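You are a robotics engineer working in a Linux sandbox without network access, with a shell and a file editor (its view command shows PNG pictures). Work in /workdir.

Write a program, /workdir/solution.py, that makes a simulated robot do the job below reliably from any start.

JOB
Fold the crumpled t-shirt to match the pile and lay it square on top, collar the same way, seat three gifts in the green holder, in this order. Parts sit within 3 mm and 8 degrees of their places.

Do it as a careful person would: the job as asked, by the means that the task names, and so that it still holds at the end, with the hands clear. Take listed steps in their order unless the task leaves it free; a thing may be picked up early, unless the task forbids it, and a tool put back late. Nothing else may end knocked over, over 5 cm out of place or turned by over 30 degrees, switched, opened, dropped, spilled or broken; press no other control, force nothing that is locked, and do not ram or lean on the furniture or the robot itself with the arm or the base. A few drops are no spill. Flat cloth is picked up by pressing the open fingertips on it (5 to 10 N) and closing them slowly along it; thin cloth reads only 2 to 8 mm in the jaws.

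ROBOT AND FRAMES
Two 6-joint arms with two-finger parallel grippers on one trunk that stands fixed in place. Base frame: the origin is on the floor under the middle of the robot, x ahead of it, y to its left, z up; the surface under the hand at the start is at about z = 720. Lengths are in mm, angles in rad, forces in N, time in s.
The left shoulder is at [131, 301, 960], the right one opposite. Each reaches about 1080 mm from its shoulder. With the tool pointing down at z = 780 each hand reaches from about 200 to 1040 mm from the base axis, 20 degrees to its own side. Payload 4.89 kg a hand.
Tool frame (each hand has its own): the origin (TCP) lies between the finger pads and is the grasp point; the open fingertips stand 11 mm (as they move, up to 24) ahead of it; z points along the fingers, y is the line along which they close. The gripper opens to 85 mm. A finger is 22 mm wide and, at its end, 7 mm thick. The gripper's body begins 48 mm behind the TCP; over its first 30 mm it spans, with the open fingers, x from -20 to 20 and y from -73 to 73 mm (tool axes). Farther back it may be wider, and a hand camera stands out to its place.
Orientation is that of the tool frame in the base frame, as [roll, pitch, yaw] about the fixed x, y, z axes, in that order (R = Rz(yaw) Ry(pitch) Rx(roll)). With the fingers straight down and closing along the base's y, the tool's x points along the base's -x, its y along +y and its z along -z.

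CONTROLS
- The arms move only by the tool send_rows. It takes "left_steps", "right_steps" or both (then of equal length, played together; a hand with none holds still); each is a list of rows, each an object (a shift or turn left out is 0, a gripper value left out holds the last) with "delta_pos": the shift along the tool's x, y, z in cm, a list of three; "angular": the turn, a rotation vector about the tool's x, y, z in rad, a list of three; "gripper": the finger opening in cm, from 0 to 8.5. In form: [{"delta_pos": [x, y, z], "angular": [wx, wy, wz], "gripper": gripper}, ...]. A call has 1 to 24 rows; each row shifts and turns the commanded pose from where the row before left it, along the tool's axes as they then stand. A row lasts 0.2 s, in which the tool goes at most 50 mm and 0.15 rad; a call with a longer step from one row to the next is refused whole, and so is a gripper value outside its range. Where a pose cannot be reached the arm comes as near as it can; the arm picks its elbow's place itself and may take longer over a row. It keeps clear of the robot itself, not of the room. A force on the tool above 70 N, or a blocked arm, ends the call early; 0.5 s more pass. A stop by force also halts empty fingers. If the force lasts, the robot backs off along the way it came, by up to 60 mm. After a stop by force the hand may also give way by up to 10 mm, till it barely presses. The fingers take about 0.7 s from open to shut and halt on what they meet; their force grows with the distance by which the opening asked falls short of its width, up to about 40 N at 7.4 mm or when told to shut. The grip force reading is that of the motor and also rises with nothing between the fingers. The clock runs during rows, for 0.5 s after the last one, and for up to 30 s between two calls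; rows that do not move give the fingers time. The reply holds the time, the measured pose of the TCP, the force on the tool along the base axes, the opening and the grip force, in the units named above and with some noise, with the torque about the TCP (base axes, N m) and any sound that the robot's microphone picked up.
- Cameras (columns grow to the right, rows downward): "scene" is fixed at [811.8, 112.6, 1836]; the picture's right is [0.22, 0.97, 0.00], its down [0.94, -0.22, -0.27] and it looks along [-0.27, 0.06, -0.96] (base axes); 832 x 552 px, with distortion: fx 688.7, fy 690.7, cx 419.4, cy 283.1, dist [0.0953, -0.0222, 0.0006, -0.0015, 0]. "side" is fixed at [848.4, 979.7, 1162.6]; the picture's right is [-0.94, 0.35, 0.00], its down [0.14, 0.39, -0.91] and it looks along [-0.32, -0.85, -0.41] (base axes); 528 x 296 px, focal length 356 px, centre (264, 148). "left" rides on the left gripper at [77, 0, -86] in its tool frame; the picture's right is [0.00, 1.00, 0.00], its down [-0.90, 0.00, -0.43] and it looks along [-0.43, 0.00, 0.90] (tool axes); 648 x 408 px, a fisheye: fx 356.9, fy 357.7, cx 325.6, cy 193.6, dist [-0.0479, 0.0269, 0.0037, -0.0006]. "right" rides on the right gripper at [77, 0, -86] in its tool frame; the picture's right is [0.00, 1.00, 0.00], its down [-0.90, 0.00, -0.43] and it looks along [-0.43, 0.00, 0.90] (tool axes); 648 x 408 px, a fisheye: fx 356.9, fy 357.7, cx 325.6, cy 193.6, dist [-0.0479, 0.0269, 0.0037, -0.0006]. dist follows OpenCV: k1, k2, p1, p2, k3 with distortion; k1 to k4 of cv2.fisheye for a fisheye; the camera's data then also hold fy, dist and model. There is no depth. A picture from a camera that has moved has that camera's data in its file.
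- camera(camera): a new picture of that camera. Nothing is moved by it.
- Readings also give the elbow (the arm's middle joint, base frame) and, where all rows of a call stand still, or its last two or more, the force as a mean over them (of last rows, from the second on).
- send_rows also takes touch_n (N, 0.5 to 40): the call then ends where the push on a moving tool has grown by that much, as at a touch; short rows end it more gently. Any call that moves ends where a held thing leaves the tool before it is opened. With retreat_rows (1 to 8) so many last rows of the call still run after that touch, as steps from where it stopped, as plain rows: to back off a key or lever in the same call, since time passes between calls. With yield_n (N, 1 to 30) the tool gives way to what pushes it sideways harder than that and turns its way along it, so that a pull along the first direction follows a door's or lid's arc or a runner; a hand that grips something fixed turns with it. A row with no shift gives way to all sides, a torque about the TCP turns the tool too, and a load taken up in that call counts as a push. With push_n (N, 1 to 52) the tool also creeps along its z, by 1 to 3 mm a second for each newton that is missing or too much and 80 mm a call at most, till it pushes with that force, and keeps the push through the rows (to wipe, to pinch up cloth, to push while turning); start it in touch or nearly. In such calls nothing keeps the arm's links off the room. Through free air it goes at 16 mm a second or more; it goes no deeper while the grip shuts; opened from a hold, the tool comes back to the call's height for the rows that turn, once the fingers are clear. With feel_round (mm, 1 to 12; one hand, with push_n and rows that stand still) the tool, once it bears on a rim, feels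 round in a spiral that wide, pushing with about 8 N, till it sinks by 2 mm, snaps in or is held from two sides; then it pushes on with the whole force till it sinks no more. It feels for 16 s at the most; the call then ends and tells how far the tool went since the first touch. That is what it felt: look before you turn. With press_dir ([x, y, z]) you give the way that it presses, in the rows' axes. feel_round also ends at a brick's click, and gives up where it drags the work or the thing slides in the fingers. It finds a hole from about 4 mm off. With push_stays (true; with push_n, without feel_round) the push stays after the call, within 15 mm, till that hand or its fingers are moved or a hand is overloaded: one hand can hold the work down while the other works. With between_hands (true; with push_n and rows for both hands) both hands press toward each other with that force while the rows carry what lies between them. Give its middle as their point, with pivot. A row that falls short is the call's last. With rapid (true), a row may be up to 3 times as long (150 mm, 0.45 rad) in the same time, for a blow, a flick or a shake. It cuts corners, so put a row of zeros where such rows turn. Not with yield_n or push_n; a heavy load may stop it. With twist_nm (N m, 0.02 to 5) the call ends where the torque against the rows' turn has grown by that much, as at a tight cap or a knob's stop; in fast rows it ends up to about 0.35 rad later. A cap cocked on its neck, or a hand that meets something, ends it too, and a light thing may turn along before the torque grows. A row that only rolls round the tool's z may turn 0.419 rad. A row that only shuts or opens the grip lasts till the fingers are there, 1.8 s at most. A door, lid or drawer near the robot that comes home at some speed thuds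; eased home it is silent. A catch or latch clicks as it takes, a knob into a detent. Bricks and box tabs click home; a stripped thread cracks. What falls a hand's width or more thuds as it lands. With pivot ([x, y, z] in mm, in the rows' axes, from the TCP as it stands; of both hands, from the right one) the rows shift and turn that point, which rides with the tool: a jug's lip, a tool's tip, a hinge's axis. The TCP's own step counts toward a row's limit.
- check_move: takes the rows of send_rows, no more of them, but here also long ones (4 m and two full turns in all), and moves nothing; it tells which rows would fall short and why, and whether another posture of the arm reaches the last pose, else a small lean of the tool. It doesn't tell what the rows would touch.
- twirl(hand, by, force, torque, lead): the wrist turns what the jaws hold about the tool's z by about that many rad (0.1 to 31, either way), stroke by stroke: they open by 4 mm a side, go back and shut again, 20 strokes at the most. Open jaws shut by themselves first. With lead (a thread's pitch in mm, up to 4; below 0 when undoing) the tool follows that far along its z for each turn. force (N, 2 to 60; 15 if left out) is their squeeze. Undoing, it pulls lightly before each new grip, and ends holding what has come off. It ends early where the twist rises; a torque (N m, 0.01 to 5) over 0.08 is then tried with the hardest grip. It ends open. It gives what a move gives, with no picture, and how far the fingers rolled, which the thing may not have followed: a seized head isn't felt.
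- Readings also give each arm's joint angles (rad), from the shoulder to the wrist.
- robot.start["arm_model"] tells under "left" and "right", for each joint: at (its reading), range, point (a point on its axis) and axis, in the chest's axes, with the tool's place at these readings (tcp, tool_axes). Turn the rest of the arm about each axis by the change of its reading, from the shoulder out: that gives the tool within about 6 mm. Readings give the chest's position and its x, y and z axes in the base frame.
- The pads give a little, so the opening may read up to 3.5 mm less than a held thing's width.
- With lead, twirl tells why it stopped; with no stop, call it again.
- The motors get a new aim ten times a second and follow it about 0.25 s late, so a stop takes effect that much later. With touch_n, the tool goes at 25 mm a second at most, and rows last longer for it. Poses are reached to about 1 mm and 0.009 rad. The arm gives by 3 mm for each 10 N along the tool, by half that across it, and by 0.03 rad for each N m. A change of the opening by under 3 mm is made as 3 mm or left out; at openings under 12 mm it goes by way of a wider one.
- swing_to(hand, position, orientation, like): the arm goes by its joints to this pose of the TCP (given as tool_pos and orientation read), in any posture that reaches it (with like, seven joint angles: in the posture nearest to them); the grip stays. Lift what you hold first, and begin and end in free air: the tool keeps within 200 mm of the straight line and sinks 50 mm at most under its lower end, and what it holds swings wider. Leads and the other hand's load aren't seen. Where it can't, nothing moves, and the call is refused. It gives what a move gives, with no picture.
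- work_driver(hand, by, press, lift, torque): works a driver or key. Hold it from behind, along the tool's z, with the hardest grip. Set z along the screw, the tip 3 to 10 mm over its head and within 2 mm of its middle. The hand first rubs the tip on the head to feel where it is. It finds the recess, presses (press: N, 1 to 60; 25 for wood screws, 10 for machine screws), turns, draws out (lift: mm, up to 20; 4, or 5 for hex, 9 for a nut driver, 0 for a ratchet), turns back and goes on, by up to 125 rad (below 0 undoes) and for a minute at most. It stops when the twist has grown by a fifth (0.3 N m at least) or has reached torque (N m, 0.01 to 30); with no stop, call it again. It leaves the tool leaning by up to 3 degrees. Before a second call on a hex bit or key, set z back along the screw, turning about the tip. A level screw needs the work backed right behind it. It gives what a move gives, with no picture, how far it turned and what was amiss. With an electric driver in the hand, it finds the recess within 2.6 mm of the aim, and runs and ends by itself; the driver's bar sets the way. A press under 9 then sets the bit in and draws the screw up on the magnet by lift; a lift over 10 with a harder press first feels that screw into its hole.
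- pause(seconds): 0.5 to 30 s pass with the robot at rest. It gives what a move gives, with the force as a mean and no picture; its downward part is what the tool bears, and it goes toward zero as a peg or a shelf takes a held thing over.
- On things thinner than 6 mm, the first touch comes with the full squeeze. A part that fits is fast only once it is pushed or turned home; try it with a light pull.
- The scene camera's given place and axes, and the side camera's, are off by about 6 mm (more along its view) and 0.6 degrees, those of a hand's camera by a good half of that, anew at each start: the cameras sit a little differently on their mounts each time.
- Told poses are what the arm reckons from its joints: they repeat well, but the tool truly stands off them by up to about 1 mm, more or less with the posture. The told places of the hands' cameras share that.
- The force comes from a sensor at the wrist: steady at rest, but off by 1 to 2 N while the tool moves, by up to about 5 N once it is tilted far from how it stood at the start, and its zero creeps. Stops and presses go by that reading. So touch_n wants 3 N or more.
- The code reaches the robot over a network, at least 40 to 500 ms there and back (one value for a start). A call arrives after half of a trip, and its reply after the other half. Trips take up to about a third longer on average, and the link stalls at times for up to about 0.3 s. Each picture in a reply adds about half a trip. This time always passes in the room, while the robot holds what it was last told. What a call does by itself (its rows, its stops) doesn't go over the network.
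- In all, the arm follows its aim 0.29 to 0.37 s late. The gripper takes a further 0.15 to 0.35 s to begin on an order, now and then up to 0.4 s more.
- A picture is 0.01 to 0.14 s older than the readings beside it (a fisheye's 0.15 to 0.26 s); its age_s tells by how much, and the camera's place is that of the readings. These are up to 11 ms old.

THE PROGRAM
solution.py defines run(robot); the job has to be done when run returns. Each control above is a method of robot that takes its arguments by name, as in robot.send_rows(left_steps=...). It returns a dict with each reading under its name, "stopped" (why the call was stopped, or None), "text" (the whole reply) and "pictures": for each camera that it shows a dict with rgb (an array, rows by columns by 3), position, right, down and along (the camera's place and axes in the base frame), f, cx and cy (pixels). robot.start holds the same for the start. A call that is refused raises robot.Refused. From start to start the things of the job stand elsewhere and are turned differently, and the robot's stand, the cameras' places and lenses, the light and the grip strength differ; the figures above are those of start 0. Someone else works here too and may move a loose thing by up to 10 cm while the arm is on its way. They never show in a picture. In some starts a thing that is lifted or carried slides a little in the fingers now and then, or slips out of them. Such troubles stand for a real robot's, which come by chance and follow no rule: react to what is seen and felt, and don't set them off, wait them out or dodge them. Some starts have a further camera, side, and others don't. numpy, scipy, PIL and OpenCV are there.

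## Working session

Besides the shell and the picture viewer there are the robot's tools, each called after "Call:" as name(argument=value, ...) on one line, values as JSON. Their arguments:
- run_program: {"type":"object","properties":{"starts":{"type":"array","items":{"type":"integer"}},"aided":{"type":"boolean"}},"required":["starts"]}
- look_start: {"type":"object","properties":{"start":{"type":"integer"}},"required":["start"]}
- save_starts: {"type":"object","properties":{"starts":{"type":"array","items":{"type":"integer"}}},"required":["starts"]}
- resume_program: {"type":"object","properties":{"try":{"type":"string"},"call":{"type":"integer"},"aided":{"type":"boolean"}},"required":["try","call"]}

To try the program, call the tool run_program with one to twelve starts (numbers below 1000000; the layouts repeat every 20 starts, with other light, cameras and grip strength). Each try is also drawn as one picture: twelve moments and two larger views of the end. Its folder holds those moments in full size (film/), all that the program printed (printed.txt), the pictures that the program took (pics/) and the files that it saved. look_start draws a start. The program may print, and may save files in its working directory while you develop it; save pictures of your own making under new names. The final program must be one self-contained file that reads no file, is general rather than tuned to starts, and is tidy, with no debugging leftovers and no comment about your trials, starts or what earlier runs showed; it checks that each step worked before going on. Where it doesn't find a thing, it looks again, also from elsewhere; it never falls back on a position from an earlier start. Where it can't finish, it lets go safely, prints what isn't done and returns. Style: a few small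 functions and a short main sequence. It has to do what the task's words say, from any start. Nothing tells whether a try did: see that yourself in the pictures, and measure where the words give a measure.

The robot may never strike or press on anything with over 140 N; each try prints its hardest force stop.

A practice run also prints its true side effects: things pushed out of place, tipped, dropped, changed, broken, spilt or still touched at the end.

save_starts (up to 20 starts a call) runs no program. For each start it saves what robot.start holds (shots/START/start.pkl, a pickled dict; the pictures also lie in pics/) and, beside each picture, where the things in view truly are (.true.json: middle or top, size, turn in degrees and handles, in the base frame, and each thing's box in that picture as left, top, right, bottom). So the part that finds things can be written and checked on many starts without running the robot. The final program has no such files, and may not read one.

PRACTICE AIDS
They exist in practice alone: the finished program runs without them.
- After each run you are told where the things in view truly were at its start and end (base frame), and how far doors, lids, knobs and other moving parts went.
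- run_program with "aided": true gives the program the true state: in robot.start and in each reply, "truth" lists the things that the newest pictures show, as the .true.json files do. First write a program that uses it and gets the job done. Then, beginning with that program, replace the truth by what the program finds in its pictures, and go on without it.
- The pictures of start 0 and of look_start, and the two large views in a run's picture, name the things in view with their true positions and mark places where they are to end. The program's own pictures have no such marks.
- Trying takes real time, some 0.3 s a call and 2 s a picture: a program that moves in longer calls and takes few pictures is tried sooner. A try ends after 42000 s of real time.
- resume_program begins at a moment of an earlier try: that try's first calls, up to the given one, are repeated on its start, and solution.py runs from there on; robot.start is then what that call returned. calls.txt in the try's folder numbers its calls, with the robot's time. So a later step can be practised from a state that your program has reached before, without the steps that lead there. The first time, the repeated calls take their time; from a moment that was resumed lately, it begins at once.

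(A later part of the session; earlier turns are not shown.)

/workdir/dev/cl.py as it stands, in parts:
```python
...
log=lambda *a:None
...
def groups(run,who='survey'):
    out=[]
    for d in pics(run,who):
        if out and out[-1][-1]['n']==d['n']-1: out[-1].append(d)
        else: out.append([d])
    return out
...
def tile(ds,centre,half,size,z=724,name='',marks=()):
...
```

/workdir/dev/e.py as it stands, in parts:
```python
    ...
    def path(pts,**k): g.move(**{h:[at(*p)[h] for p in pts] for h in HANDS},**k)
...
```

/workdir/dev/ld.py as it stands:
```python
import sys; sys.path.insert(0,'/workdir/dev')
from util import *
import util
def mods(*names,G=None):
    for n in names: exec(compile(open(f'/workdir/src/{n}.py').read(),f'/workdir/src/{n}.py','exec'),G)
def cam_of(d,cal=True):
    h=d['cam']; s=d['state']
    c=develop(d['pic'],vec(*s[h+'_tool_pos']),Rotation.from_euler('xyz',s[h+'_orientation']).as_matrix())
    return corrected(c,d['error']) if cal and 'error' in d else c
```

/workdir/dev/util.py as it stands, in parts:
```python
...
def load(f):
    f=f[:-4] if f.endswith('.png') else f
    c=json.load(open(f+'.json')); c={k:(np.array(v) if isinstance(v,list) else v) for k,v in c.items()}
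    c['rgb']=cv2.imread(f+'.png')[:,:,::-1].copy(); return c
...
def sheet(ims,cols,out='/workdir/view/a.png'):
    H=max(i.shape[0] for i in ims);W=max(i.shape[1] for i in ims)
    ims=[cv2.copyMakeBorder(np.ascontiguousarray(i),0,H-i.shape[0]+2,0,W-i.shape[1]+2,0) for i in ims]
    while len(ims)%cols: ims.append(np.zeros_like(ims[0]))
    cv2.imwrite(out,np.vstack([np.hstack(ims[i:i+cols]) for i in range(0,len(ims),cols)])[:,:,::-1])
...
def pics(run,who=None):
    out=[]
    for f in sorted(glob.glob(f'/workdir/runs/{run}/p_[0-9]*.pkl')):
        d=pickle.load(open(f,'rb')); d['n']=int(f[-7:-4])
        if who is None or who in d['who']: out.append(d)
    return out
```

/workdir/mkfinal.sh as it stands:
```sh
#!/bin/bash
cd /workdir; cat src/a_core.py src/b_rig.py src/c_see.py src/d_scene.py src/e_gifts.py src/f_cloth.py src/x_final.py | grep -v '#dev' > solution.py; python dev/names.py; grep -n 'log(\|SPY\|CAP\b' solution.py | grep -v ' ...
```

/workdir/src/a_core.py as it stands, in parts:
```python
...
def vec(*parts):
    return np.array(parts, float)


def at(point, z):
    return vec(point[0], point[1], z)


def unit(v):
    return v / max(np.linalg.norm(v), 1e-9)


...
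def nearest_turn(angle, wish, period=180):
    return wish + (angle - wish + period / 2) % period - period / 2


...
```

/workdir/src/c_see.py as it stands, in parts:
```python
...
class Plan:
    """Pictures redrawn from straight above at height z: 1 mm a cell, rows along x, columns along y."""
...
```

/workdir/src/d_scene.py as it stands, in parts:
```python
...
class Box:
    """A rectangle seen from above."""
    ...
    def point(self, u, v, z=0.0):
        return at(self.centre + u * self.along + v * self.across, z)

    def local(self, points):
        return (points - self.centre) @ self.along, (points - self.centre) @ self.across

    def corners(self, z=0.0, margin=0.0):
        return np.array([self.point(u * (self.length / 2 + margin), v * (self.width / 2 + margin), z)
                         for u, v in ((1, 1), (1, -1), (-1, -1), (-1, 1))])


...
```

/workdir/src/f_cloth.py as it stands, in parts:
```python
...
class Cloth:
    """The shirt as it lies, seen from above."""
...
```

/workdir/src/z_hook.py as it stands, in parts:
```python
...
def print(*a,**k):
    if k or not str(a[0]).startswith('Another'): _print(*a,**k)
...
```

Call:
run_program(starts=[480,508,506,513,528,504], aided=true)

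```text
start 480: the program ran to its end; ended at 488 s after 228 calls; force stops 0; side effects: none; picture: runs/022_start480/film.png
truly, at the start (base frame, mm): yellow t-shirt middle [757.0, 105.0, 742.0], its own corners (two of the hem, then the upper outer ends) [[706.0, 82.0, 723.0], [761.0, 111.0, 722.0], [790.0, 44.0, 721.0], [713.0, 221.0, 721.0]], the middle of its top edge [803.0, 141.0, 722.0], 22% lying open; toothbrush case middle [598.0, 380.0, 739.0], turned 86.0 degrees; toothpaste middle [723.0, 502.0, 742.0], turned 99.0 degrees; sticker roll middle [590.0, -321.0, 738.0], turned 52.0 degrees; gift board middle [740.0, 472.0, 724.0], turned -90.0 degrees; t-shirt board middle [771.0, -234.0, 724.0], turned -90.0 degrees; folded yellow t-shirt middle [819.0, -237.0, 759.0], turned -89.0 degrees
truly, at the end (base frame, mm): yellow t-shirt middle [805.0, -238.0, 785.0], its own corners (two of the hem, then the upper outer ends) [[868.0, -214.0, 774.0], [858.0, -315.0, 786.0], [855.0, -283.0, 774.0], [863.0, -198.0, 780.0]], the middle of its top edge [928.0, -225.0, 771.0], 29% lying open; toothbrush case middle [849.0, 471.0, 744.0], turned 90.0 degrees; toothpaste middle [792.0, 505.0, 747.0], turned 90.0 degrees; sticker roll middle [791.0, 411.0, 746.0], turned 50.0 degrees; gift board middle [740.0, 472.0, 724.0], turned -90.0 degrees; gift holder middle [820.0, 472.0, 735.0], turned -90.0 degrees
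truly, parts that move: sliding glass door slides from 0 (shut) to 1150 (open) mm: 1150 at the start, 1150 to 1150 on the way, 1150 at the end

start 508: the program ran to its end; ended at 1143 s after 495 calls; force stops 0; side effects: none; picture: runs/022_start508/film.png
truly, at the start (base frame, mm): yellow t-shirt middle [757.0, -45.0, 742.0], its own corners (two of the hem, then the upper outer ends) [[706.0, -68.0, 723.0], [761.0, -39.0, 722.0], [790.0, -106.0, 721.0], [713.0, 71.0, 721.0]], the middle of its top edge [802.0, -9.0, 722.0], 22% lying open; toothbrush case middle [573.0, 293.0, 736.0], turned -81.0 degrees; toothpaste middle [665.0, 330.0, 742.0], turned -109.0 degrees; sticker roll middle [605.0, -307.0, 741.0], turned 170.0 degrees; gift board middle [740.0, 322.0, 724.0], turned -90.0 degrees; gift holder middle [820.0, 322.0, 735.0], turned -90.0 degrees
truly, at the end (base frame, mm): yellow t-shirt middle [811.0, -345.0, 785.0], its own corners (two of the hem, then the upper outer ends) [[865.0, -300.0, 771.0], [893.0, -349.0, 775.0], [857.0, -372.0, 788.0], [864.0, -269.0, 771.0]], the middle of its top edge [922.0, -311.0, 771.0], 28% lying open; toothbrush case middle [843.0, 313.0, 744.0], turned -81.0 degrees; toothpaste middle [780.0, 337.0, 747.0], turned -81.0 degrees; sticker roll middle [794.0, 245.0, 746.0], turned 176.0 degrees; gift board middle [734.0, 298.0, 724.0], turned -81.0 degrees; t-shirt board middle [779.0, -353.0, 724.0], turned -71.0 degrees
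truly, parts that move: sliding glass door slides from 0 (shut) to 1150 (open) mm: 1150 at the start, 1150 to 1150 on the way, 1150 at the end

start 506: the program ran to its end; ended at 483 s after 225 calls; force stops 0; side effects: none; picture: runs/022_start506/film.png
truly, at the start (base frame, mm): yellow t-shirt middle [757.0, 5.0, 742.0], its own corners (two of the hem, then the upper outer ends) [[706.0, -18.0, 723.0], [761.0, 11.0, 722.0], [790.0, -56.0, 721.0], [713.0, 121.0, 721.0]], the middle of its top edge [803.0, 41.0, 722.0], 22% lying open; toothbrush case middle [606.0, 458.0, 739.0], turned -177.0 degrees; toothpaste middle [695.0, 372.0, 742.0], turned -90.0 degrees; sticker roll middle [670.0, -379.0, 741.0], turned 75.0 degrees; t-shirt board middle [800.0, -269.0, 724.0], turned -73.0 degrees; folded yellow t-shirt middle [847.0, -258.0, 759.0], turned -72.0 degrees; folded yellow t-shirt middle [845.0, -251.0, 738.0], turned -74.0 degrees; gift board middle [740.0, 372.0, 724.0], turned -90.0 degrees
truly, at the end (base frame, mm): yellow t-shirt middle [838.0, -265.0, 784.0], its own corners (two of the hem, then the upper outer ends) [[900.0, -221.0, 778.0], [929.0, -273.0, 775.0], [900.0, -334.0, 775.0], [889.0, -244.0, 779.0]], the middle of its top edge [951.0, -231.0, 771.0], 27% lying open; toothbrush case middle [850.0, 371.0, 744.0], turned 90.0 degrees; toothpaste middle [792.0, 405.0, 747.0], turned -90.0 degrees; sticker roll middle [793.0, 312.0, 746.0], turned 75.0 degrees; gift board middle [740.0, 372.0, 724.0], turned -90.0 degrees
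truly, parts that move: sliding glass door slides from 0 (shut) to 1150 (open) mm: 1150 at the start, 1150 to 1150 on the way, 1150 at the end

start 513: the program ran to its end; ended at 408 s after 227 calls; force stops 0; side effects: none; picture: runs/022_start513/film.png
truly, at the start (base frame, mm): yellow t-shirt middle [757.0, 5.0, 742.0], its own corners (two of the hem, then the upper outer ends) [[706.0, -18.0, 723.0], [761.0, 11.0, 722.0], [790.0, -56.0, 721.0], [713.0, 121.0, 721.0]], the middle of its top edge [803.0, 41.0, 722.0], 22% lying open; toothbrush case middle [583.0, 347.0, 738.0], turned -116.0 degrees; toothpaste middle [708.0, 392.0, 742.0], turned -70.0 degrees; sticker roll middle [633.0, -420.0, 741.0], turned 32.0 degrees; gift board middle [740.0, 372.0, 724.0], turned -90.0 degrees
truly, at the end (base frame, mm): yellow t-shirt middle [790.0, -287.0, 785.0], its own corners (two of the hem, then the upper outer ends) [[839.0, -239.0, 775.0], [865.0, -296.0, 777.0], [867.0, -330.0, 776.0], [848.0, -226.0, 779.0]], the middle of its top edge [910.0, -262.0, 771.0], 28% lying open; toothbrush case middle [853.0, 371.0, 744.0], turned -88.0 degrees; toothpaste middle [794.0, 403.0, 747.0], turned -89.0 degrees; sticker roll middle [796.0, 309.0, 746.0], turned 32.0 degrees; gift board middle [743.0, 369.0, 724.0], turned -89.0 degrees
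truly, parts that move: sliding glass door slides from 0 (shut) to 1150 (open) mm: 1150 at the start, 1150 to 1150 on the way, 1150 at the end

start 528: the program ran to its end; ended at 784 s after 361 calls; force stops 0; side effects: none; picture: runs/022_start528/film.png
truly, at the start (base frame, mm): yellow t-shirt middle [757.0, -45.0, 742.0], its own corners (two of the hem, then the upper outer ends) [[706.0, -68.0, 723.0], [761.0, -39.0, 722.0], [790.0, -106.0, 721.0], [713.0, 71.0, 721.0]], the middle of its top edge [802.0, -9.0, 722.0], 22% lying open; toothbrush case middle [573.0, 293.0, 736.0], turned -81.0 degrees; toothpaste middle [665.0, 330.0, 742.0], turned -109.0 degrees; sticker roll middle [605.0, -307.0, 741.0], turned 170.0 degrees; gift board middle [740.0, 322.0, 724.0], turned -90.0 degrees; folded yellow t-shirt middle [826.0, -340.0, 759.0], turned -70.0 degrees; folded yellow t-shirt middle [823.0, -335.0, 738.0], turned -73.0 degrees; t-shirt board middle [779.0, -353.0, 724.0], turned -71.0 degrees
truly, at the end (base frame, mm): yellow t-shirt middle [817.0, -343.0, 784.0], its own corners (two of the hem, then the upper outer ends) [[871.0, -298.0, 774.0], [875.0, -346.0, 785.0], [902.0, -381.0, 771.0], [858.0, -288.0, 778.0]], the middle of its top edge [925.0, -297.0, 771.0], 29% lying open; toothbrush case middle [857.0, 321.0, 744.0], turned -87.0 degrees; toothpaste middle [797.0, 350.0, 747.0], turned -88.0 degrees; sticker roll middle [801.0, 258.0, 746.0], turned 144.0 degrees; gift board middle [747.0, 315.0, 724.0], turned -87.0 degrees
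truly, parts that move: sliding glass door slides from 0 (shut) to 1150 (open) mm: 1150 at the start, 1150 to 1150 on the way, 1150 at the end

start 504: the program ran to its end; ended at 596 s after 321 calls; force stops 0; side effects: none; picture: runs/022_start504/film.png
truly, at the start (base frame, mm): yellow t-shirt middle [757.0, 5.0, 742.0], its own corners (two of the hem, then the upper outer ends) [[706.0, -18.0, 723.0], [761.0, 11.0, 722.0], [790.0, -56.0, 721.0], [713.0, 121.0, 721.0]], the middle of its top edge [803.0, 41.0, 722.0], 22% lying open; toothbrush case middle [595.0, 351.0, 739.0], turned -89.0 degrees; toothpaste middle [684.0, 381.0, 742.0], turned 78.0 degrees; sticker roll middle [569.0, -279.0, 739.0], turned 18.0 degrees; gift board middle [740.0, 372.0, 724.0], turned -90.0 degrees; gift holder middle [820.0, 372.0, 735.0], turned -90.0 degrees
truly, at the end (base frame, mm): yellow t-shirt middle [789.0, -323.0, 785.0], its own corners (two of the hem, then the upper outer ends) [[852.0, -290.0, 775.0], [840.0, -352.0, 778.0], [848.0, -373.0, 777.0], [849.0, -272.0, 783.0]], the middle of its top edge [909.0, -291.0, 771.0], 28% lying open; toothbrush case middle [849.0, 372.0, 744.0], turned -90.0 degrees; toothpaste middle [792.0, 405.0, 747.0], turned 90.0 degrees; sticker roll middle [792.0, 311.0, 746.0], turned 105.0 degrees; gift board middle [740.0, 372.0, 724.0], turned -90.0 degrees; t-shirt board middle [758.0, -326.0, 724.0], turned -81.0 degrees; folded yellow t-shirt middle [806.0, -322.0, 759.0], turned -80.0 degrees
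truly, parts that move: sliding glass door slides from 0 (shut) to 1150 (open) mm: 1150 at the start, 1150 to 1150 on the way, 1150 at the end
```

```bash
cd /workdir; python dev/offs.py 022; for r in runs/022_*; do echo "== $r"; grep -h 'FAILED\|^neat\|^span\|MISS' $r/log.txt | cut -c1-100 | tr '\n' ';'; echo; done
cat > dev/board.py <<'E'
import pickle,glob,sys
for run in sys.argv[1:]:
    last=None
    for f in sorted(glob.glob(f'/workdir/runs/{run}/p_*.pkl')):
        d=pickle.load(open(f,'rb')); t=d['truth'].get('gift board')
        if t:
            k=(t['centre'][:2],t['yaw'])
            if k!=last: print(run,f[-7:-4],d['who'],k)
            last=k
E
python dev/board.py 022_start508 022_start528 022_start513
```

```text
022 480 yaw   1 y -237 tilt  0.0 | far   9.3 near  -0.0 neck  10.1 | overL    4 overR   -5 | ends  -15    0 | w 180
022 504 yaw  10 y -322 tilt  0.0 | far   9.2 near  -1.0 neck  12.6 | overL    5 overR   -9 | ends  -20    1 | w 184
022 506 yaw  18 y -258 tilt  0.0 | far  -3.5 near  -1.9 neck  -6.5 | overL    1 overR   -1 | ends  -12   -7 | w 169
022 508 yaw  20 y -340 tilt  0.0 | far -19.0 near  -2.4 neck -31.7 | overL  -10 overR   19 | ends  -16  -11 | w 185
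022 508 yaw  20 y -340 tilt  0.0 | far  -1.9 near  -4.4 neck  -5.9 | overL   -3 overR    8 | ends  -23    4 | w 193
022 513 yaw  20 y -281 tilt  0.0 | far -10.6 near   1.3 neck -19.8 | overL   -7 overR    8 | ends  -15   -3 | w 179
022 528 yaw  20 y -340 tilt  0.0 | far  14.3 near   0.1 neck  27.3 | overL   12 overR   -6 | ends  -31   -0 | w 190
022 528 yaw  20 y -340 tilt  0.0 | far   0.2 near  -3.4 neck   6.5 | overL    8 overR    8 | ends  -23   -3 | w 205
far [12.33 -0.78  0.  ] sd 9.1
near [ 0.02 -0.09  0.  ] sd 1.7
neck [14.67 -0.97  0.  ] sd 16.6
== runs/022_start480
span 402.2;neat: over 10.5 logo 20.4 7.6 2496;
== runs/022_start504
span 398.0;neat: over 12.5 logo 18.4 8.8 2537;FAILED: a motion was stopped: stopped in row 10 (left hand): the held thing left the tool; the comma;
== runs/022_start506
span 429.4;neat: over 11.7 logo 15.6 -11.2 2487;
== runs/022_start508
span 409.7;neat: over 22.3 logo 23.4 -24.7 2489;span 379.2;FAILED: the shirt does not lie flat on its front;span 324.4;FAILED: the shirt does not hang by a corner;span 381.4;FAILED: the shirt does not lie flat on its front;span 352.9;FAILED: the shirt does not lie flat on its front;span 385.5;neat: over 14.0 logo 14.2 -6.3 2532;
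== runs/022_start513
span 422.4;neat: over 13.3 logo 22.5 -14.4 2525;
== runs/022_start528
span 403.5;neat: over 21.1 logo 8.8 20.6 2503;span 418.2;neat: over 14.8 logo 19.2 4.4 2446;FAILED: a motion was stopped: stopped in row 7 (left hand): the held thing left the tool; the comman;FAILED: a motion was stopped: stopped in row 18 (right hand): the held thing left the tool; the comm;FAILED: a motion was stopped: stopped in row 8 (left hand): the held thing left the tool; the comman;
022_start508 002 _b/overview ([740.0, 322.0], -90.0)
022_start508 073 do_shirt/fold_and_stack/open_out/lay_out/survey ([746.0, 317.0], -88.0)
022_start508 092 do_shirt/fold_and_stack/survey ([739.0, 307.0], -84.0)
022_start508 360 do_shirt/fold_and_stack/survey ([734.0, 298.0], -81.0)
022_start528 002 _b/overview ([740.0, 322.0], -90.0)
022_start528 075 do_shirt/fold_and_stack/open_out/lay_out/survey ([746.0, 312.0], -86.0)
022_start528 094 do_shirt/fold_and_stack/survey ([747.0, 315.0], -87.0)
022_start513 002 _b/overview ([740.0, 372.0], -90.0)
022_start513 073 do_shirt/fold_and_stack/open_out/lay_out/survey ([743.0, 369.0], -89.0)
```

```bash
cd /workdir && cat > dev/skew.py <<'E'
exec(open('/workdir/dev/cl.py').read())
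rows=[];ims=[]
for run in sorted(sum([glob.glob(f'/workdir/runs/{a}_start*') for a in sys.argv[1:]],[])):
    run=os.path.basename(run); txt=open(f'/workdir/runs/{run}/log.txt').read(); tilts=re.findall(r'^far \S+ tilt (\S+)',txt,re.M)
    pk=[[float(x) for x in m] for m in re.findall(r'^packet \[ *(\S+) +(\S+) +\S+ *\] (\S+) (\S+) (\S+)',txt,re.M)]
    G=groups(run,'find_packet')
    ds=[d for d in pics(run,'lies_neatly') if 'from_above' in d['who']]
    if len(ds)!=len(G): continue
    for k,d in enumerate(ds):
        P=d['truth']['folded yellow t-shirt']; t=d['truth']['yellow t-shirt']; pile=Box(vec(*P['centre']),nearest_turn(P['yaw']+90,0),229,189)
        box=Box(vec(*pk[k][:2]),*pk[k][2:]); s=G[k][-1]['truth']['yellow t-shirt']
        n0=box.local(np.array(s['neck']))[1]; n1=pile.local(np.array(t['neck']))[1]-(0.7*(pile.yaw-6) if run[:3]>='022' else 0)
        h0=box.local(np.array(s['own_corners'][:2]))[1].mean(); h1=pile.local(np.array(t['own_corners'][:2]))[1].mean()-(0.7*(pile.yaw-6) if run[:3]>='022' else 0)
        cu,cv=box.local(np.array(s['corners'])); o=np.argsort(cu); foldskew=(cu[o[2]]-cu[o[3]])/(cv[o[2]]-cv[o[3]])
        rows.append((pile.yaw,float(tilts[k]),box.yaw,n0,h0,np.degrees(foldskew),n1,h1))
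        print(run[:3],run[9:],'yaw %3.0f tilt %4.1f pkyaw %4.1f | before neck %5.1f hem %5.1f skew %5.1f | after neck %5.1f hem %5.1f'%rows[-1])
        c=box.corners(); ims.append(tile(G[k],box.centre,150,220,730,f"{run[9:]} {n1:.0f}",list(zip(c,np.roll(c,1,0)))))
A=np.array(rows); print(np.round(np.corrcoef(A.T)[6],2))
M=np.c_[np.ones(len(A)),A[:,[0,1,3,5]]]; c=np.linalg.lstsq(M,A[:,6],rcond=None)[0]; print(np.round(c,2),(A[:,6]-M@c).std(),A[:,6].std())
sheet([ims[i] for i in np.argsort(A[:,6])],8)
E
python dev/skew.py 015 018 022
```

```text
015 261 yaw   5 tilt  0.0 pkyaw -1.7 | before neck  -3.4 hem  -6.7 skew  -2.4 | after neck  -9.0 hem  -9.3
015 264 yaw  10 tilt  0.0 pkyaw  1.4 | before neck  -0.2 hem  -8.5 skew   1.8 | after neck   1.9 hem  -4.5
015 265 yaw   2 tilt  0.0 pkyaw -2.4 | before neck  -7.1 hem  -3.3 skew   0.6 | after neck  -3.7 hem -18.6
015 269 yaw   3 tilt  0.0 pkyaw  0.6 | before neck  -4.8 hem -24.2 skew  -3.5 | after neck  17.3 hem -14.4
015 270 yaw  -1 tilt  0.0 pkyaw -1.7 | before neck  -6.2 hem -13.8 skew   0.2 | after neck -13.1 hem -11.0
015 271 yaw   1 tilt 18.0 pkyaw -4.1 | before neck   9.3 hem -12.2 skew  -0.9 | after neck  22.2 hem   6.7
015 271 yaw   1 tilt 18.0 pkyaw -1.0 | before neck  -1.7 hem  -8.5 skew  -3.9 | after neck  15.1 hem  17.6
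015 272 yaw   5 tilt  0.0 pkyaw -1.4 | before neck  -9.1 hem -46.0 skew  -0.1 | after neck -17.6 hem -30.4
015 275 yaw   8 tilt  0.0 pkyaw -2.0 | before neck -13.3 hem -10.9 skew  -3.8 | after neck   2.3 hem -10.9
015 276 yaw   2 tilt  0.0 pkyaw  0.0 | before neck   1.5 hem -18.5 skew  -2.5 | after neck  20.4 hem   3.0
015 277 yaw  -3 tilt 17.5 pkyaw -1.4 | before neck   6.2 hem  -4.6 skew  -0.4 | after neck   8.9 hem  12.3
015 278 yaw   7 tilt  0.0 pkyaw  0.0 | before neck   2.0 hem -17.0 skew   2.5 | after neck   7.8 hem -21.1
015 279 yaw  11 tilt  5.2 pkyaw  1.8 | before neck  -7.4 hem -14.2 skew   0.8 | after neck  -5.9 hem -13.1
018 482 yaw  13 tilt  0.0 pkyaw  0.0 | before neck  -4.5 hem -11.5 skew   0.3 | after neck  -0.7 hem   2.4
018 483 yaw   2 tilt  0.0 pkyaw -1.3 | before neck  -9.0 hem  -6.2 skew   2.1 | after neck -11.9 hem  -1.3
018 484 yaw  10 tilt  0.0 pkyaw -0.0 | before neck -11.5 hem -14.0 skew  -4.0 | after neck  -0.4 hem  -4.0
018 486 yaw  18 tilt  0.0 pkyaw -1.8 | before neck   0.4 hem -25.6 skew  -1.8 | after neck -16.0 hem -22.0
018 487 yaw  10 tilt  7.4 pkyaw -0.0 | before neck   2.0 hem  -6.5 skew  -2.8 | after neck   5.1 hem   8.9
018 488 yaw  20 tilt  0.0 pkyaw -1.1 | before neck  -4.0 hem   5.1 skew   2.3 | after neck  -8.7 hem   5.3
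018 488 yaw  20 tilt  0.0 pkyaw  0.0 | before neck   1.5 hem  -4.5 skew   1.1 | after neck -10.5 hem -13.9
018 491 yaw   1 tilt 18.0 pkyaw -1.6 | before neck  -7.9 hem   7.0 skew  -2.3 | after neck   2.2 hem  31.1
018 493 yaw  20 tilt  0.0 pkyaw  0.0 | before neck  -3.5 hem -13.5 skew   1.4 | after neck  -5.5 hem  -8.2
018 494 yaw  -1 tilt  0.0 pkyaw -1.7 | before neck   1.7 hem -23.3 skew   0.8 | after neck  16.7 hem   4.7
018 497 yaw  -3 tilt 17.5 pkyaw -0.0 | before neck  -1.0 hem  -7.0 skew  -0.0 | after neck  -0.4 hem   7.4
018 499 yaw  11 tilt  2.9 pkyaw -0.0 | before neck  -6.0 hem  -5.5 skew  -2.9 | after neck -20.4 hem  -6.0
022 480 yaw   1 tilt  0.0 pkyaw -2.5 | before neck  -0.1 hem -36.1 skew  -4.1 | after neck  13.6 hem -24.8
022 504 yaw  10 tilt  0.0 pkyaw  0.0 | before neck   1.5 hem  -1.5 skew   0.7 | after neck   9.8 hem  -8.8
022 506 yaw  18 tilt  0.0 pkyaw  1.1 | before neck  -1.4 hem  -9.4 skew   3.2 | after neck -14.9 hem -18.8
022 508 yaw  20 tilt  0.0 pkyaw  0.0 | before neck  -5.0 hem  -4.5 skew   1.4 | after neck -41.5 hem   4.5
022 508 yaw  20 tilt  0.0 pkyaw -5.4 | before neck  -6.8 hem  -1.6 skew  -0.9 | after neck -15.7 hem -13.7
022 513 yaw  20 tilt  0.0 pkyaw  0.0 | before neck  -4.5 hem  -6.5 skew  -0.7 | after neck -29.6 hem -14.9
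022 528 yaw  20 tilt  0.0 pkyaw -0.0 | before neck   1.5 hem  -3.5 skew  -4.6 | after neck  17.5 hem -10.0
022 528 yaw  20 tilt  0.0 pkyaw  0.0 | before neck  -1.0 hem  -8.5 skew   1.3 | after neck  -3.3 hem  -9.0
[-0.51  0.33 -0.07  0.48 -0.14 -0.37  1.    0.27]
[ 9.26 -0.82 -0.31  1.55 -2.32] 9.652080419213226 14.630977359437185
```

View /workdir/view/a.png

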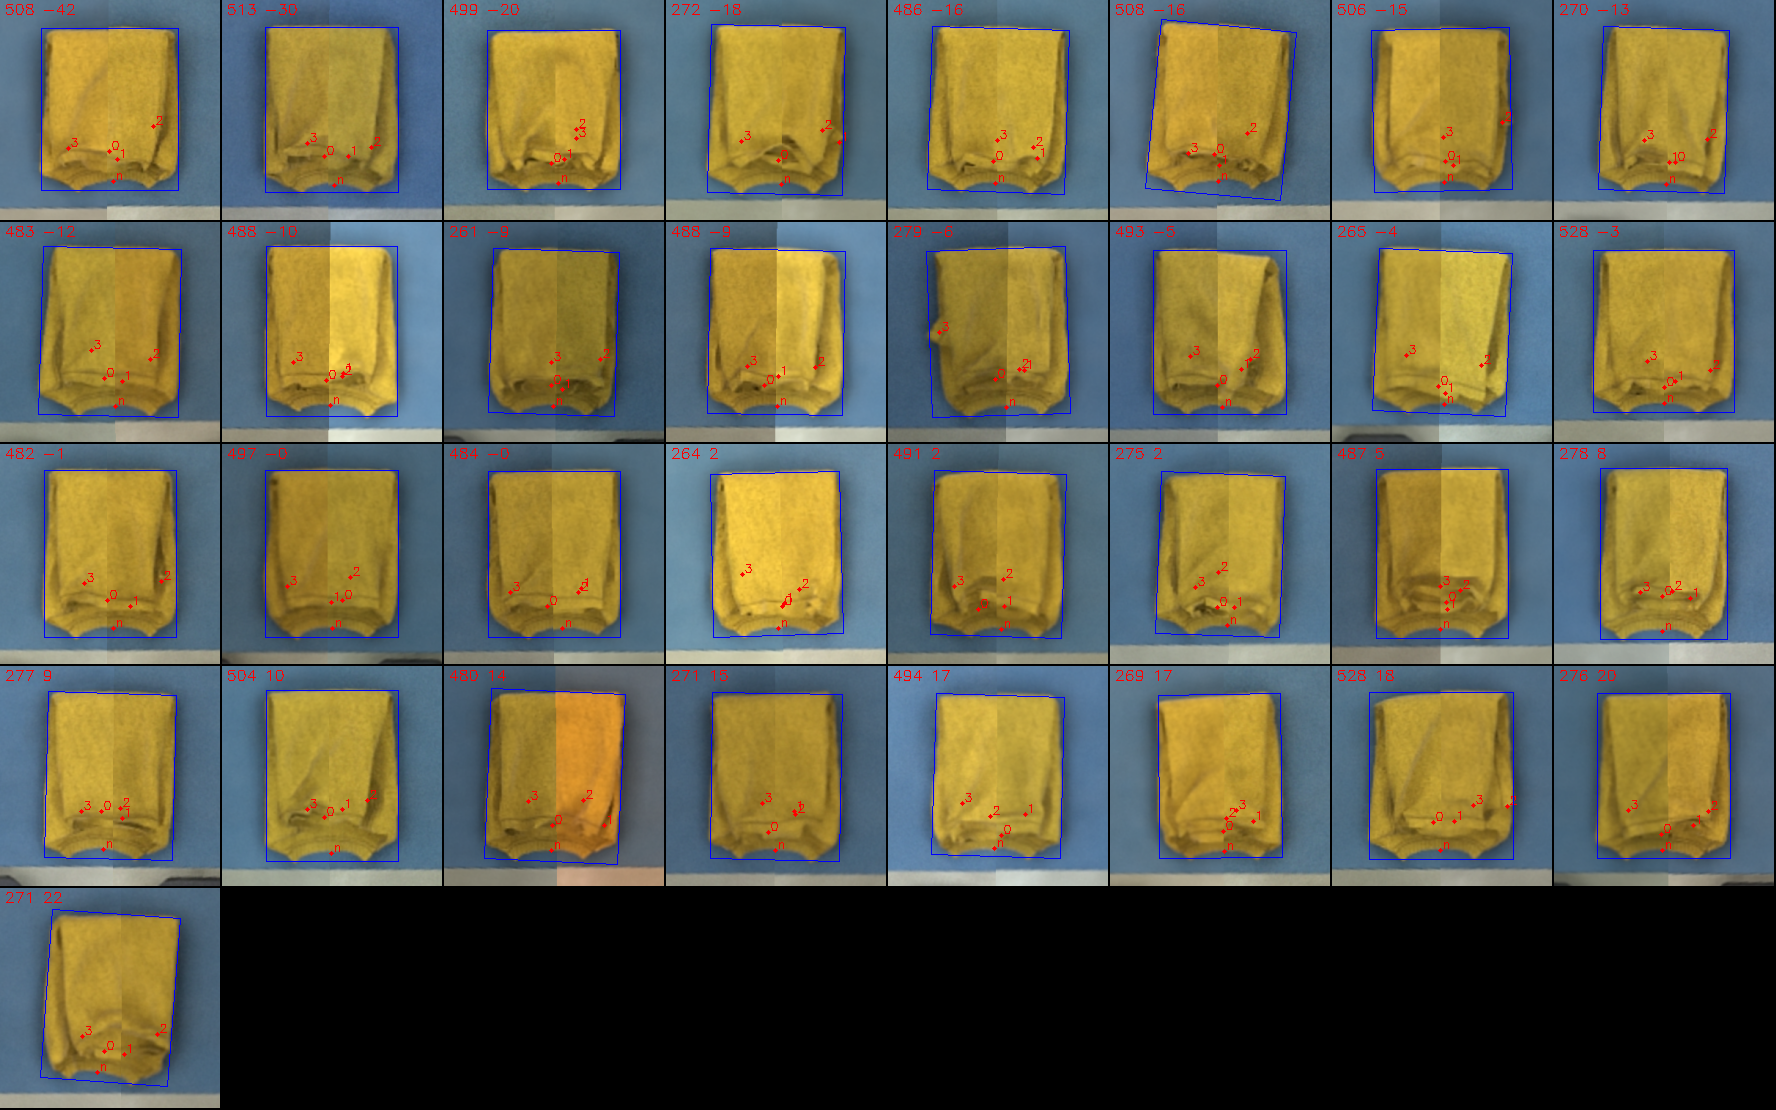

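```bash
cd /workdir && python dev/skew.py 015 018 022 | head -33 | awk '{print $1,$2,$(NF-2)}' > /tmp/sk.txt; python - <<'E'
import re,collections,numpy as np
cnt=collections.Counter();R=[]
for l in open('/tmp/sk.txt'):
    a,s,n=l.split(); txt=open(f'/workdir/runs/{a}_start{s}/log.txt').read().split('\npacket')[1+cnt[a,s]]; cnt[a,s]+=1
    L=[x for x in txt.split('\n') if re.match(r'#\d+ \S*/stack/',x)]
    p=[x for x in L if 'pinch' in x]; c=[x for x in L if 'carry' in x]
    w=lambda x:[float(v) for v in re.findall(r' w(\S+)',x)]
    z=lambda x:[[float(q) for q in v.split()] for v in re.findall(r' [LR]\[([^]]*)\]',x)]
    F=lambda x:[[float(q) for q in v.split()] for v in re.findall(r' F\[([^]]*)\]',x)]
    R.append((float(n),s,len(p),w(c[0]),w(c[-1]),np.subtract(*z(p[-1])) if len(z(p[-1]))==2 else None,np.subtract(*z(c[-2])),F(c[-2])))
for r in sorted(R,key=lambda r:r[0]): print(*r)
E
```

```text
-41.5 508 3 [6.0, 6.5] [6.0, 6.0] [ -1. 148.  -1.] [-51. 134.  -1.] [[1.0, -1.0, -2.0], [-1.0, 1.0, -0.0]]
-29.6 513 3 [6.1, 6.1] [6.1, 6.1] [  3. 147.   1.] [-48. 130.   2.] [[-0.0, 1.0, 1.0], [1.0, -0.0, -0.0]]
-20.4 499 3 [5.7, 7.5] [5.7, 7.5] [ -3. 148.   0.] [-37. 139. -16.] [[1.0, -2.0, -3.0], [-2.0, 3.0, 0.0]]
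-17.6 272 3 [6.8, 6.5] [6.8, 6.5] [  3. 150.   2.] [-16. 138.  -2.] [[1.0, -0.0, -1.0], [-0.0, 1.0, -0.0]]
-16.0 486 3 [6.4, 7.2] [6.8, 7.2] [  5. 147.  -1.] [-48. 135.   2.] [[-1.0, -1.0, -2.0], [-1.0, 2.0, 1.0]]
-15.7 508 3 [6.0, 6.0] [6.0, 5.5] [ 12. 152.   0.] [-54. 137.  -1.] [[0.0, -1.0, -2.0], [-1.0, 0.0, -0.0]]
-14.9 506 3 [6.5, 6.5] [6.5, 6.5] [  0. 149.  -2.] [-47. 134.   2.] [[0.0, -2.0, -2.0], [-1.0, 2.0, 1.0]]
-13.1 270 3 [5.6, 6.0] [5.6, 6.0] [  7. 136.  -1.] [ -3. 128.   1.] [[0.0, -2.0, 1.0], [0.0, 2.0, 0.0]]
-11.9 483 3 [5.6, 5.6] [5.6, 5.6] [  3. 151.  -1.] [-11. 145.  -3.] [[-1.0, -1.0, -1.0], [1.0, 2.0, -0.0]]
-10.5 488 3 [5.8, 5.8] [5.8, 5.8] [  2. 144.   1.] [-49. 131.  -2.] [[-1.0, -1.0, 1.0], [-1.0, 2.0, 1.0]]
-9.0 261 3 [4.8, 6.4] [4.8, 6.4] [  1. 141.  -1.] [-16. 136.  -2.] [[1.0, -2.0, -2.0], [-1.0, 2.0, 0.0]]
-8.7 488 3 [7.6, 6.1] [7.6, 6.1] [  5. 147.   1.] [-54. 135.   2.] [[-1.0, -1.0, 0.0], [-1.0, 3.0, 1.0]]
-5.9 279 3 [5.2, 6.0] [5.2, 6.0] [ -3. 146.   0.] [-39. 136. -18.] [[2.0, -4.0, -2.0], [-0.0, 2.0, 1.0]]
-5.5 493 3 [6.1, 6.5] [6.1, 6.1] [ 11. 141.   1.] [-50. 124.   1.] [[1.0, -2.0, 2.0], [-1.0, 2.0, -0.0]]
-3.7 265 3 [6.3, 5.7] [6.3, 5.7] [  6. 152.   1.] [-13. 139.  -2.] [[2.0, -0.0, 0.0], [-0.0, 1.0, -0.0]]
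-3.3 528 3 [6.1, 6.4] [6.1, 6.4] [ -2. 153.  -1.] [-55. 137.   1.] [[-1.0, -0.0, -1.0], [-0.0, 1.0, 0.0]]
-0.7 482 3 [6.0, 6.0] [6.0, 6.0] [  2. 141.   0.] [-37. 129.   1.] [[-2.0, -3.0, 1.0], [-2.0, 1.0, -0.0]]
-0.4 484 3 [6.5, 6.0] [6.5, 6.0] [ -4. 148.   2.] [-30. 140.  -4.] [[1.0, -1.0, -3.0], [-1.0, 1.0, 0.0]]
-0.4 497 3 [6.1, 6.1] [6.1, 6.1] [ -2. 148.   0.] [ -3. 140. -48.] [[2.0, 1.0, -1.0], [0.0, 2.0, 1.0]]
1.9 264 3 [6.5, 6.0] [6.5, 6.0] [ -4. 141.  -1.] [-30. 133.  -1.] [[0.0, -2.0, -2.0], [-1.0, 2.0, 1.0]]
2.2 491 3 [6.1, 6.1] [6.1, 6.1] [ -1. 147.   1.] [-21. 139. -44.] [[-3.0, -6.0, 0.0], [-1.0, 3.0, -0.0]]
2.3 275 3 [5.9, 6.5] [5.9, 6.5] [ -1. 137.  -2.] [-23. 129.  -2.] [[-2.0, -4.0, -1.0], [-1.0, 2.0, 2.0]]
5.1 487 3 [7.2, 5.2] [6.8, 5.2] [ -6. 145.   0.] [-33. 140. -22.] [[-1.0, -2.0, -2.0], [-1.0, 3.0, 0.0]]
7.8 278 3 [6.4, 6.4] [6.4, 6.4] [  1. 137.  -1.] [-23. 128.  -6.] [[-0.0, -2.0, 0.0], [-1.0, 2.0, 2.0]]
8.9 277 3 [6.0, 5.5] [6.0, 5.5] [  1. 145.  -1.] [ -4. 136. -46.] [[-0.0, -1.0, -2.0], [-0.0, 2.0, -1.0]]
9.8 504 3 [6.7, 5.9] [6.3, 5.9] [ -3. 146.   0.] [-30. 137.  -3.] [[1.0, -1.0, -2.0], [-1.0, 2.0, 0.0]]
13.6 480 3 [6.0, 6.0] [6.0, 6.0] [ -2. 154.  -3.] [ -6. 147.  -2.] [[2.0, -1.0, -4.0], [-1.0, 2.0, 0.0]]
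15.1 271 3 [7.3, 5.6] [7.3, 5.6] [ -5. 143.  -1.] [-20. 139. -46.] [[4.0, -2.0, -0.0], [-1.0, 2.0, -2.0]]
16.7 494 3 [6.3, 6.1] [6.3, 6.1] [ -1. 140.  -1.] [ -1. 128.  -3.] [[2.0, -1.0, 1.0], [1.0, 0.0, -0.0]]
17.3 269 3 [5.9, 5.3] [5.9, 4.8] [-10. 133.   1.] [-17. 126.  -4.] [[-1.0, -2.0, -1.0], [-1.0, 0.0, 0.0]]
17.5 528 3 [6.4, 6.1] [6.4, 6.4] [ -8. 155.   0.] [-56. 139.  -1.] [[-2.0, -1.0, -2.0], [-0.0, 1.0, -1.0]]
20.4 276 3 [6.9, 6.3] [6.9, 6.3] [ -5. 143.   0.] [-18. 138.  -7.] [[0.0, -4.0, -3.0], [-1.0, 3.0, 1.0]]
22.2 271 3 [5.9, 6.3] [5.9, 6.3] [  1. 148.  -2.] [-18. 141. -48.] [[3.0, -2.0, -0.0], [0.0, 2.0, 1.0]]
```

```bash
cd /workdir && cat > dev/skew2.py <<'E'
exec(open('/workdir/dev/cl.py').read())
rows=[]
for run in sorted(sum([glob.glob(f'/workdir/runs/{a}_start*') for a in sys.argv[1:]],[])):
    run=os.path.basename(run); txt=open(f'/workdir/runs/{run}/log.txt').read(); tilts=re.findall(r'^far \S+ tilt (\S+)',txt,re.M)
    pk=[[float(x) for x in m] for m in re.findall(r'^packet \[ *(\S+) +(\S+) +\S+ *\] (\S+) (\S+) (\S+)',txt,re.M)]
    G=groups(run,'find_packet'); ds=[d for d in pics(run,'lies_neatly') if 'from_above' in d['who']]
    if len(ds)!=len(G): continue
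    for k,d in enumerate(ds):
        P=d['truth']['folded yellow t-shirt']; t=d['truth']['yellow t-shirt']; pile=Box(vec(*P['centre']),nearest_turn(P['yaw']+90,0),229,189)
        box=Box(vec(*pk[k][:2]),*pk[k][2:]); s=G[k][-1]['truth']['yellow t-shirt']; sh=(0.7*(pile.yaw-6) if run[:3]>='022' else 0)
        p=[x for x in txt.split('\npacket')[1+k].split('\n') if re.match(r'#\d+ \S*/stack/pinch',x)][-1]
        L,R=[vec(*map(float,v.split())) for v in re.findall(r' [LR]\[([^]]*)\]',p)]
        cloth=Cloth(Plan([cam_of(g) for g in G[k]],box.centre,140,730)); u,v=box.local(cloth.cells)
        a=unit(at(L-R,0)); m=(L+R)/2
        tn=(np.array(s['neck'])-m)@a
        c1=box.point(u.min(),np.mean(np.percentile(v[u<u.min()+14],[4,96]))); c2=box.point(u.min()+40,np.mean(np.percentile(v[u<u.min()+60],[1,99])))
        c3=cloth.centre
        cu,cv=pile.local(np.array(t['corners'])); o=np.argsort(cu)
        rows.append((pile.yaw,float(tilts[k]),tn,(c1-m)@a,(c2-m)@a,(c3-m)@a,pile.local(np.array(t['neck']))[1]-sh,cv[o[2:]].mean()-sh))
A=np.array(rows); np.save('/tmp/A.npy',A)
for y,yn in ((6,'neck'),(7,'far')):
  for k,n in ((2,'true neck'),(3,'collar'),(4,'shoulders'),(5,'centre')):
    M=np.c_[np.ones(len(A)),A[:,[0,1,k]]]; c=np.linalg.lstsq(M,A[:,y],rcond=None)[0]; print(yn,n,np.round(c,2),'res',(A[:,y]-M@c).std().round(1),'of',A[:,y].std().round(1),'x sd',A[:,k].std().round(1),'mean',A[:,k].mean().round(1))
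print(np.round(A[np.argsort(A[:,6])]).astype(int).T)
E
python dev/skew2.py 015 018 022
```

```text
neck true neck [ 3.14 -0.59 -0.03  0.91] res 10.6 of 14.6 x sd 8.1 mean 0.3
neck collar [ 3.35 -0.8   0.21  0.27] res 12.2 of 14.6 x sd 10.8 mean 4.6
neck shoulders [ 1.21 -0.67  0.26  0.63] res 12.2 of 14.6 x sd 5.0 mean 3.2
neck centre [ 2.84 -0.73  0.27  0.82] res 12.4 of 14.6 x sd 2.4 mean 1.1
far true neck [ 5.95 -0.85  0.57  0.37] res 7.7 of 13.2 x sd 8.1 mean 0.3
far collar [ 5.62 -0.92  0.66  0.18] res 7.9 of 13.2 x sd 10.8 mean 4.6
far shoulders [ 4.03 -0.83  0.69  0.45] res 7.9 of 13.2 x sd 5.0 mean 3.2
far centre [ 5.33 -0.87  0.7   0.53] res 8.0 of 13.2 x sd 2.4 mean 1.1
[[ 20  20  11   5  18  20  18  -1   2  20   5  20  11  20   2  20  13  -3
   10  10   1   8  10   7  -3  10   1   1  -1   3  20   2   1]
 [  0   0   3   0   0   0   0   0   0   0   0   0   5   0   0   0   0  18
    0   0  18   0   7   0  18   0   0  18   0   0   0   0  18]
 [ -3 -10  -1  -5   1  -7   0  -7  -3  -4   1  -9  -3 -20  -5   6  -7   4
   -8   6  -6  -4   9   5  11   2  10   3   7   3  12  10  22]
 [  3  -7   2   4   1  45   2  -3   0 -11   6  -6  -1 -21   4   8  -4   8
    0   8  -1   0  14  10  11   7  19   1  11   3  16   9  16]
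 [  3  -3   3   7   2   1   6   1   6  -5   5  -4  -3 -14   2   7  -1   5
    2   7   2   8   7   5   6   1   9   4   3   4  11   8   9]
 [  0  -3   2   3   1   0   4   1   3  -3   2  -2   0  -7   2   4  -2   2
    0   4  -1   3   2   3   3   0   4   0   1   1   4   3   4]
 [-42 -30 -20 -18 -16 -16 -15 -13 -12 -10  -9  -9  -6  -5  -4  -3  -1   0
    0   2   2   2   5   8   9  10  14  15  17  17  18  20  22]
 [-29 -20  -8  -9 -12 -12 -12  -2  -3 -19 -14 -13  -5 -13   4 -10   6  23
    9  -4  15   9   6   3   9   6  13  21  13  11   5   9  27]]
```

```bash
cd /workdir && cat > dev/topz.py <<'E'
exec(open('/workdir/dev/cl.py').read())
out=[]
for run in sorted(sum([glob.glob(f'/workdir/runs/{a}_start*') for a in sys.argv[1:]],[])):
    run=os.path.basename(run)
    for d in [d for d in pics(run,'lies_neatly') if 'from_above' in d['who']]:
        t=d['truth']['yellow t-shirt']; out.append((int(t['top_z']),run[9:],t['lies_open']))
print(*sorted(out))
E
python dev/topz.py 015 018 022; python - <<'E'
import cv2,numpy as np,glob
fs=sorted(glob.glob('/workdir/runs/022_start528/film/*')); print([f.split('/')[-1] for f in fs])
E
```

```text
(803, '484', 0.28) (804, '264', 0.27) (804, '528', 0.3) (805, '272', 0.27) (805, '278', 0.27) (805, '483', 0.29) (805, '488', 0.29) (806, '265', 0.28) (806, '488', 0.28) (807, '261', 0.28) (807, '482', 0.28) (807, '491', 0.27) (807, '504', 0.28) (807, '506', 0.27) (807, '513', 0.28) (807, '528', 0.29) (808, '276', 0.26) (808, '279', 0.29) (808, '499', 0.28) (808, '508', 0.28) (808, '508', 0.29) (809, '270', 0.26) (809, '277', 0.27) (809, '486', 0.27) (809, '494', 0.25) (809, '497', 0.28) (810, '480', 0.29) (810, '493', 0.27) (811, '271', 0.27) (811, '275', 0.26) (811, '487', 0.28) (812, '269', 0.26) (812, '271', 0.26)
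['00_0s.png', '01_41s.png', '02_67s.png', '03_104s.png', '04_134s.png', '05_193s.png', '06_245s.png', '07_342s.png', '08_428s.png', '09_589s.png', '10_690s.png', '11_784s.png']
```

View /workdir/runs/022_start528/film.png

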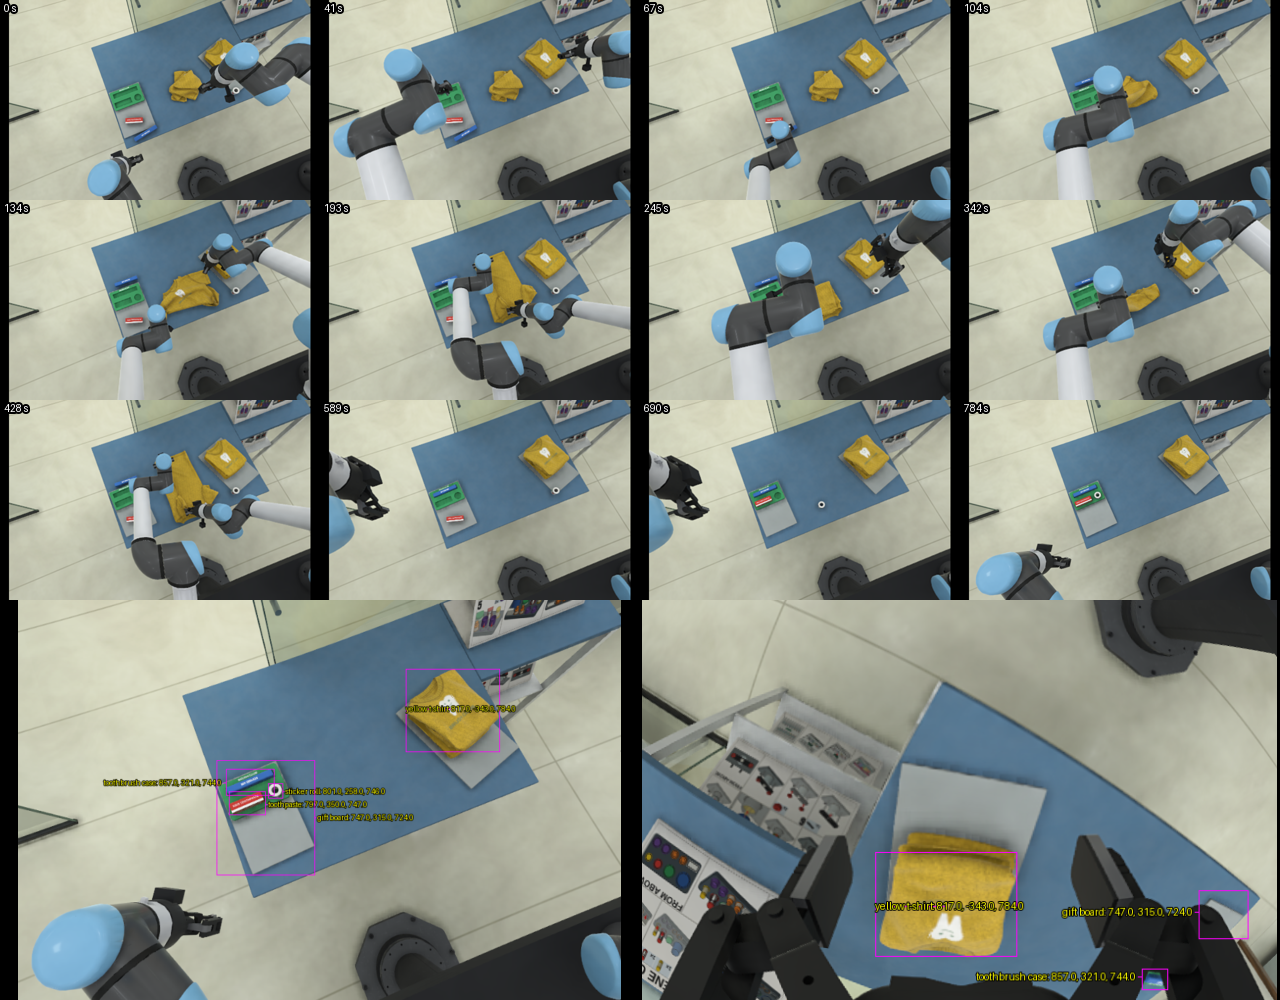

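```bash
cd /workdir && cp -r src src_022 && ./mkfinal.sh && grep -n '#' solution.py | grep -v '# ------' | cut -c1-170 && awk 'length>135' solution.py | wc -l
```

```text
undefined []
unused ['run']
1037 solution.py
14:FINGER = 24.0       # the shut fingertips stand this far ahead of the TCP
15:REACH = 803.0       # the longest span asked of upper arm and forearm
196:    # Whatever the camera's colour cast, the table is the bluest large thing in view.
309:PILE = (229, 189, TABLE + 50)       # length, width, top
311:# Per gift: its size, and its pocket's place along the holder and toward the holder's lettering.
423:        # Its top is red but for a white stripe along one side.
512:BITE = 9                    # the fingertips hold a gift this far above its bottom
513:POCKET = HOLDER[2] - 9      # the height of the pockets' floors
514:EASY = 885                  # this far from its base an arm works with the fingers straight down
560:    # Where a finger lands on a neighbour, a long gift is tried near its ends and a round one from other sides.
749:        # The hand follows the outer finger, so that the inner one stays where it presses.
803:    # A small, slanting bite takes the tip alone and not what lies next to it.
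887:CREASE = 91         # the side folds lie this far from the shirt's middle at the shoulders,
888:HEM_CREASE = 72     # and this far at the hem
909:    # The leaning fingers touch with their near corner, which has to lie inside the slanting shoulder.
961:    # The collar end, which lands first, stays behind the hands' turn.
3
```

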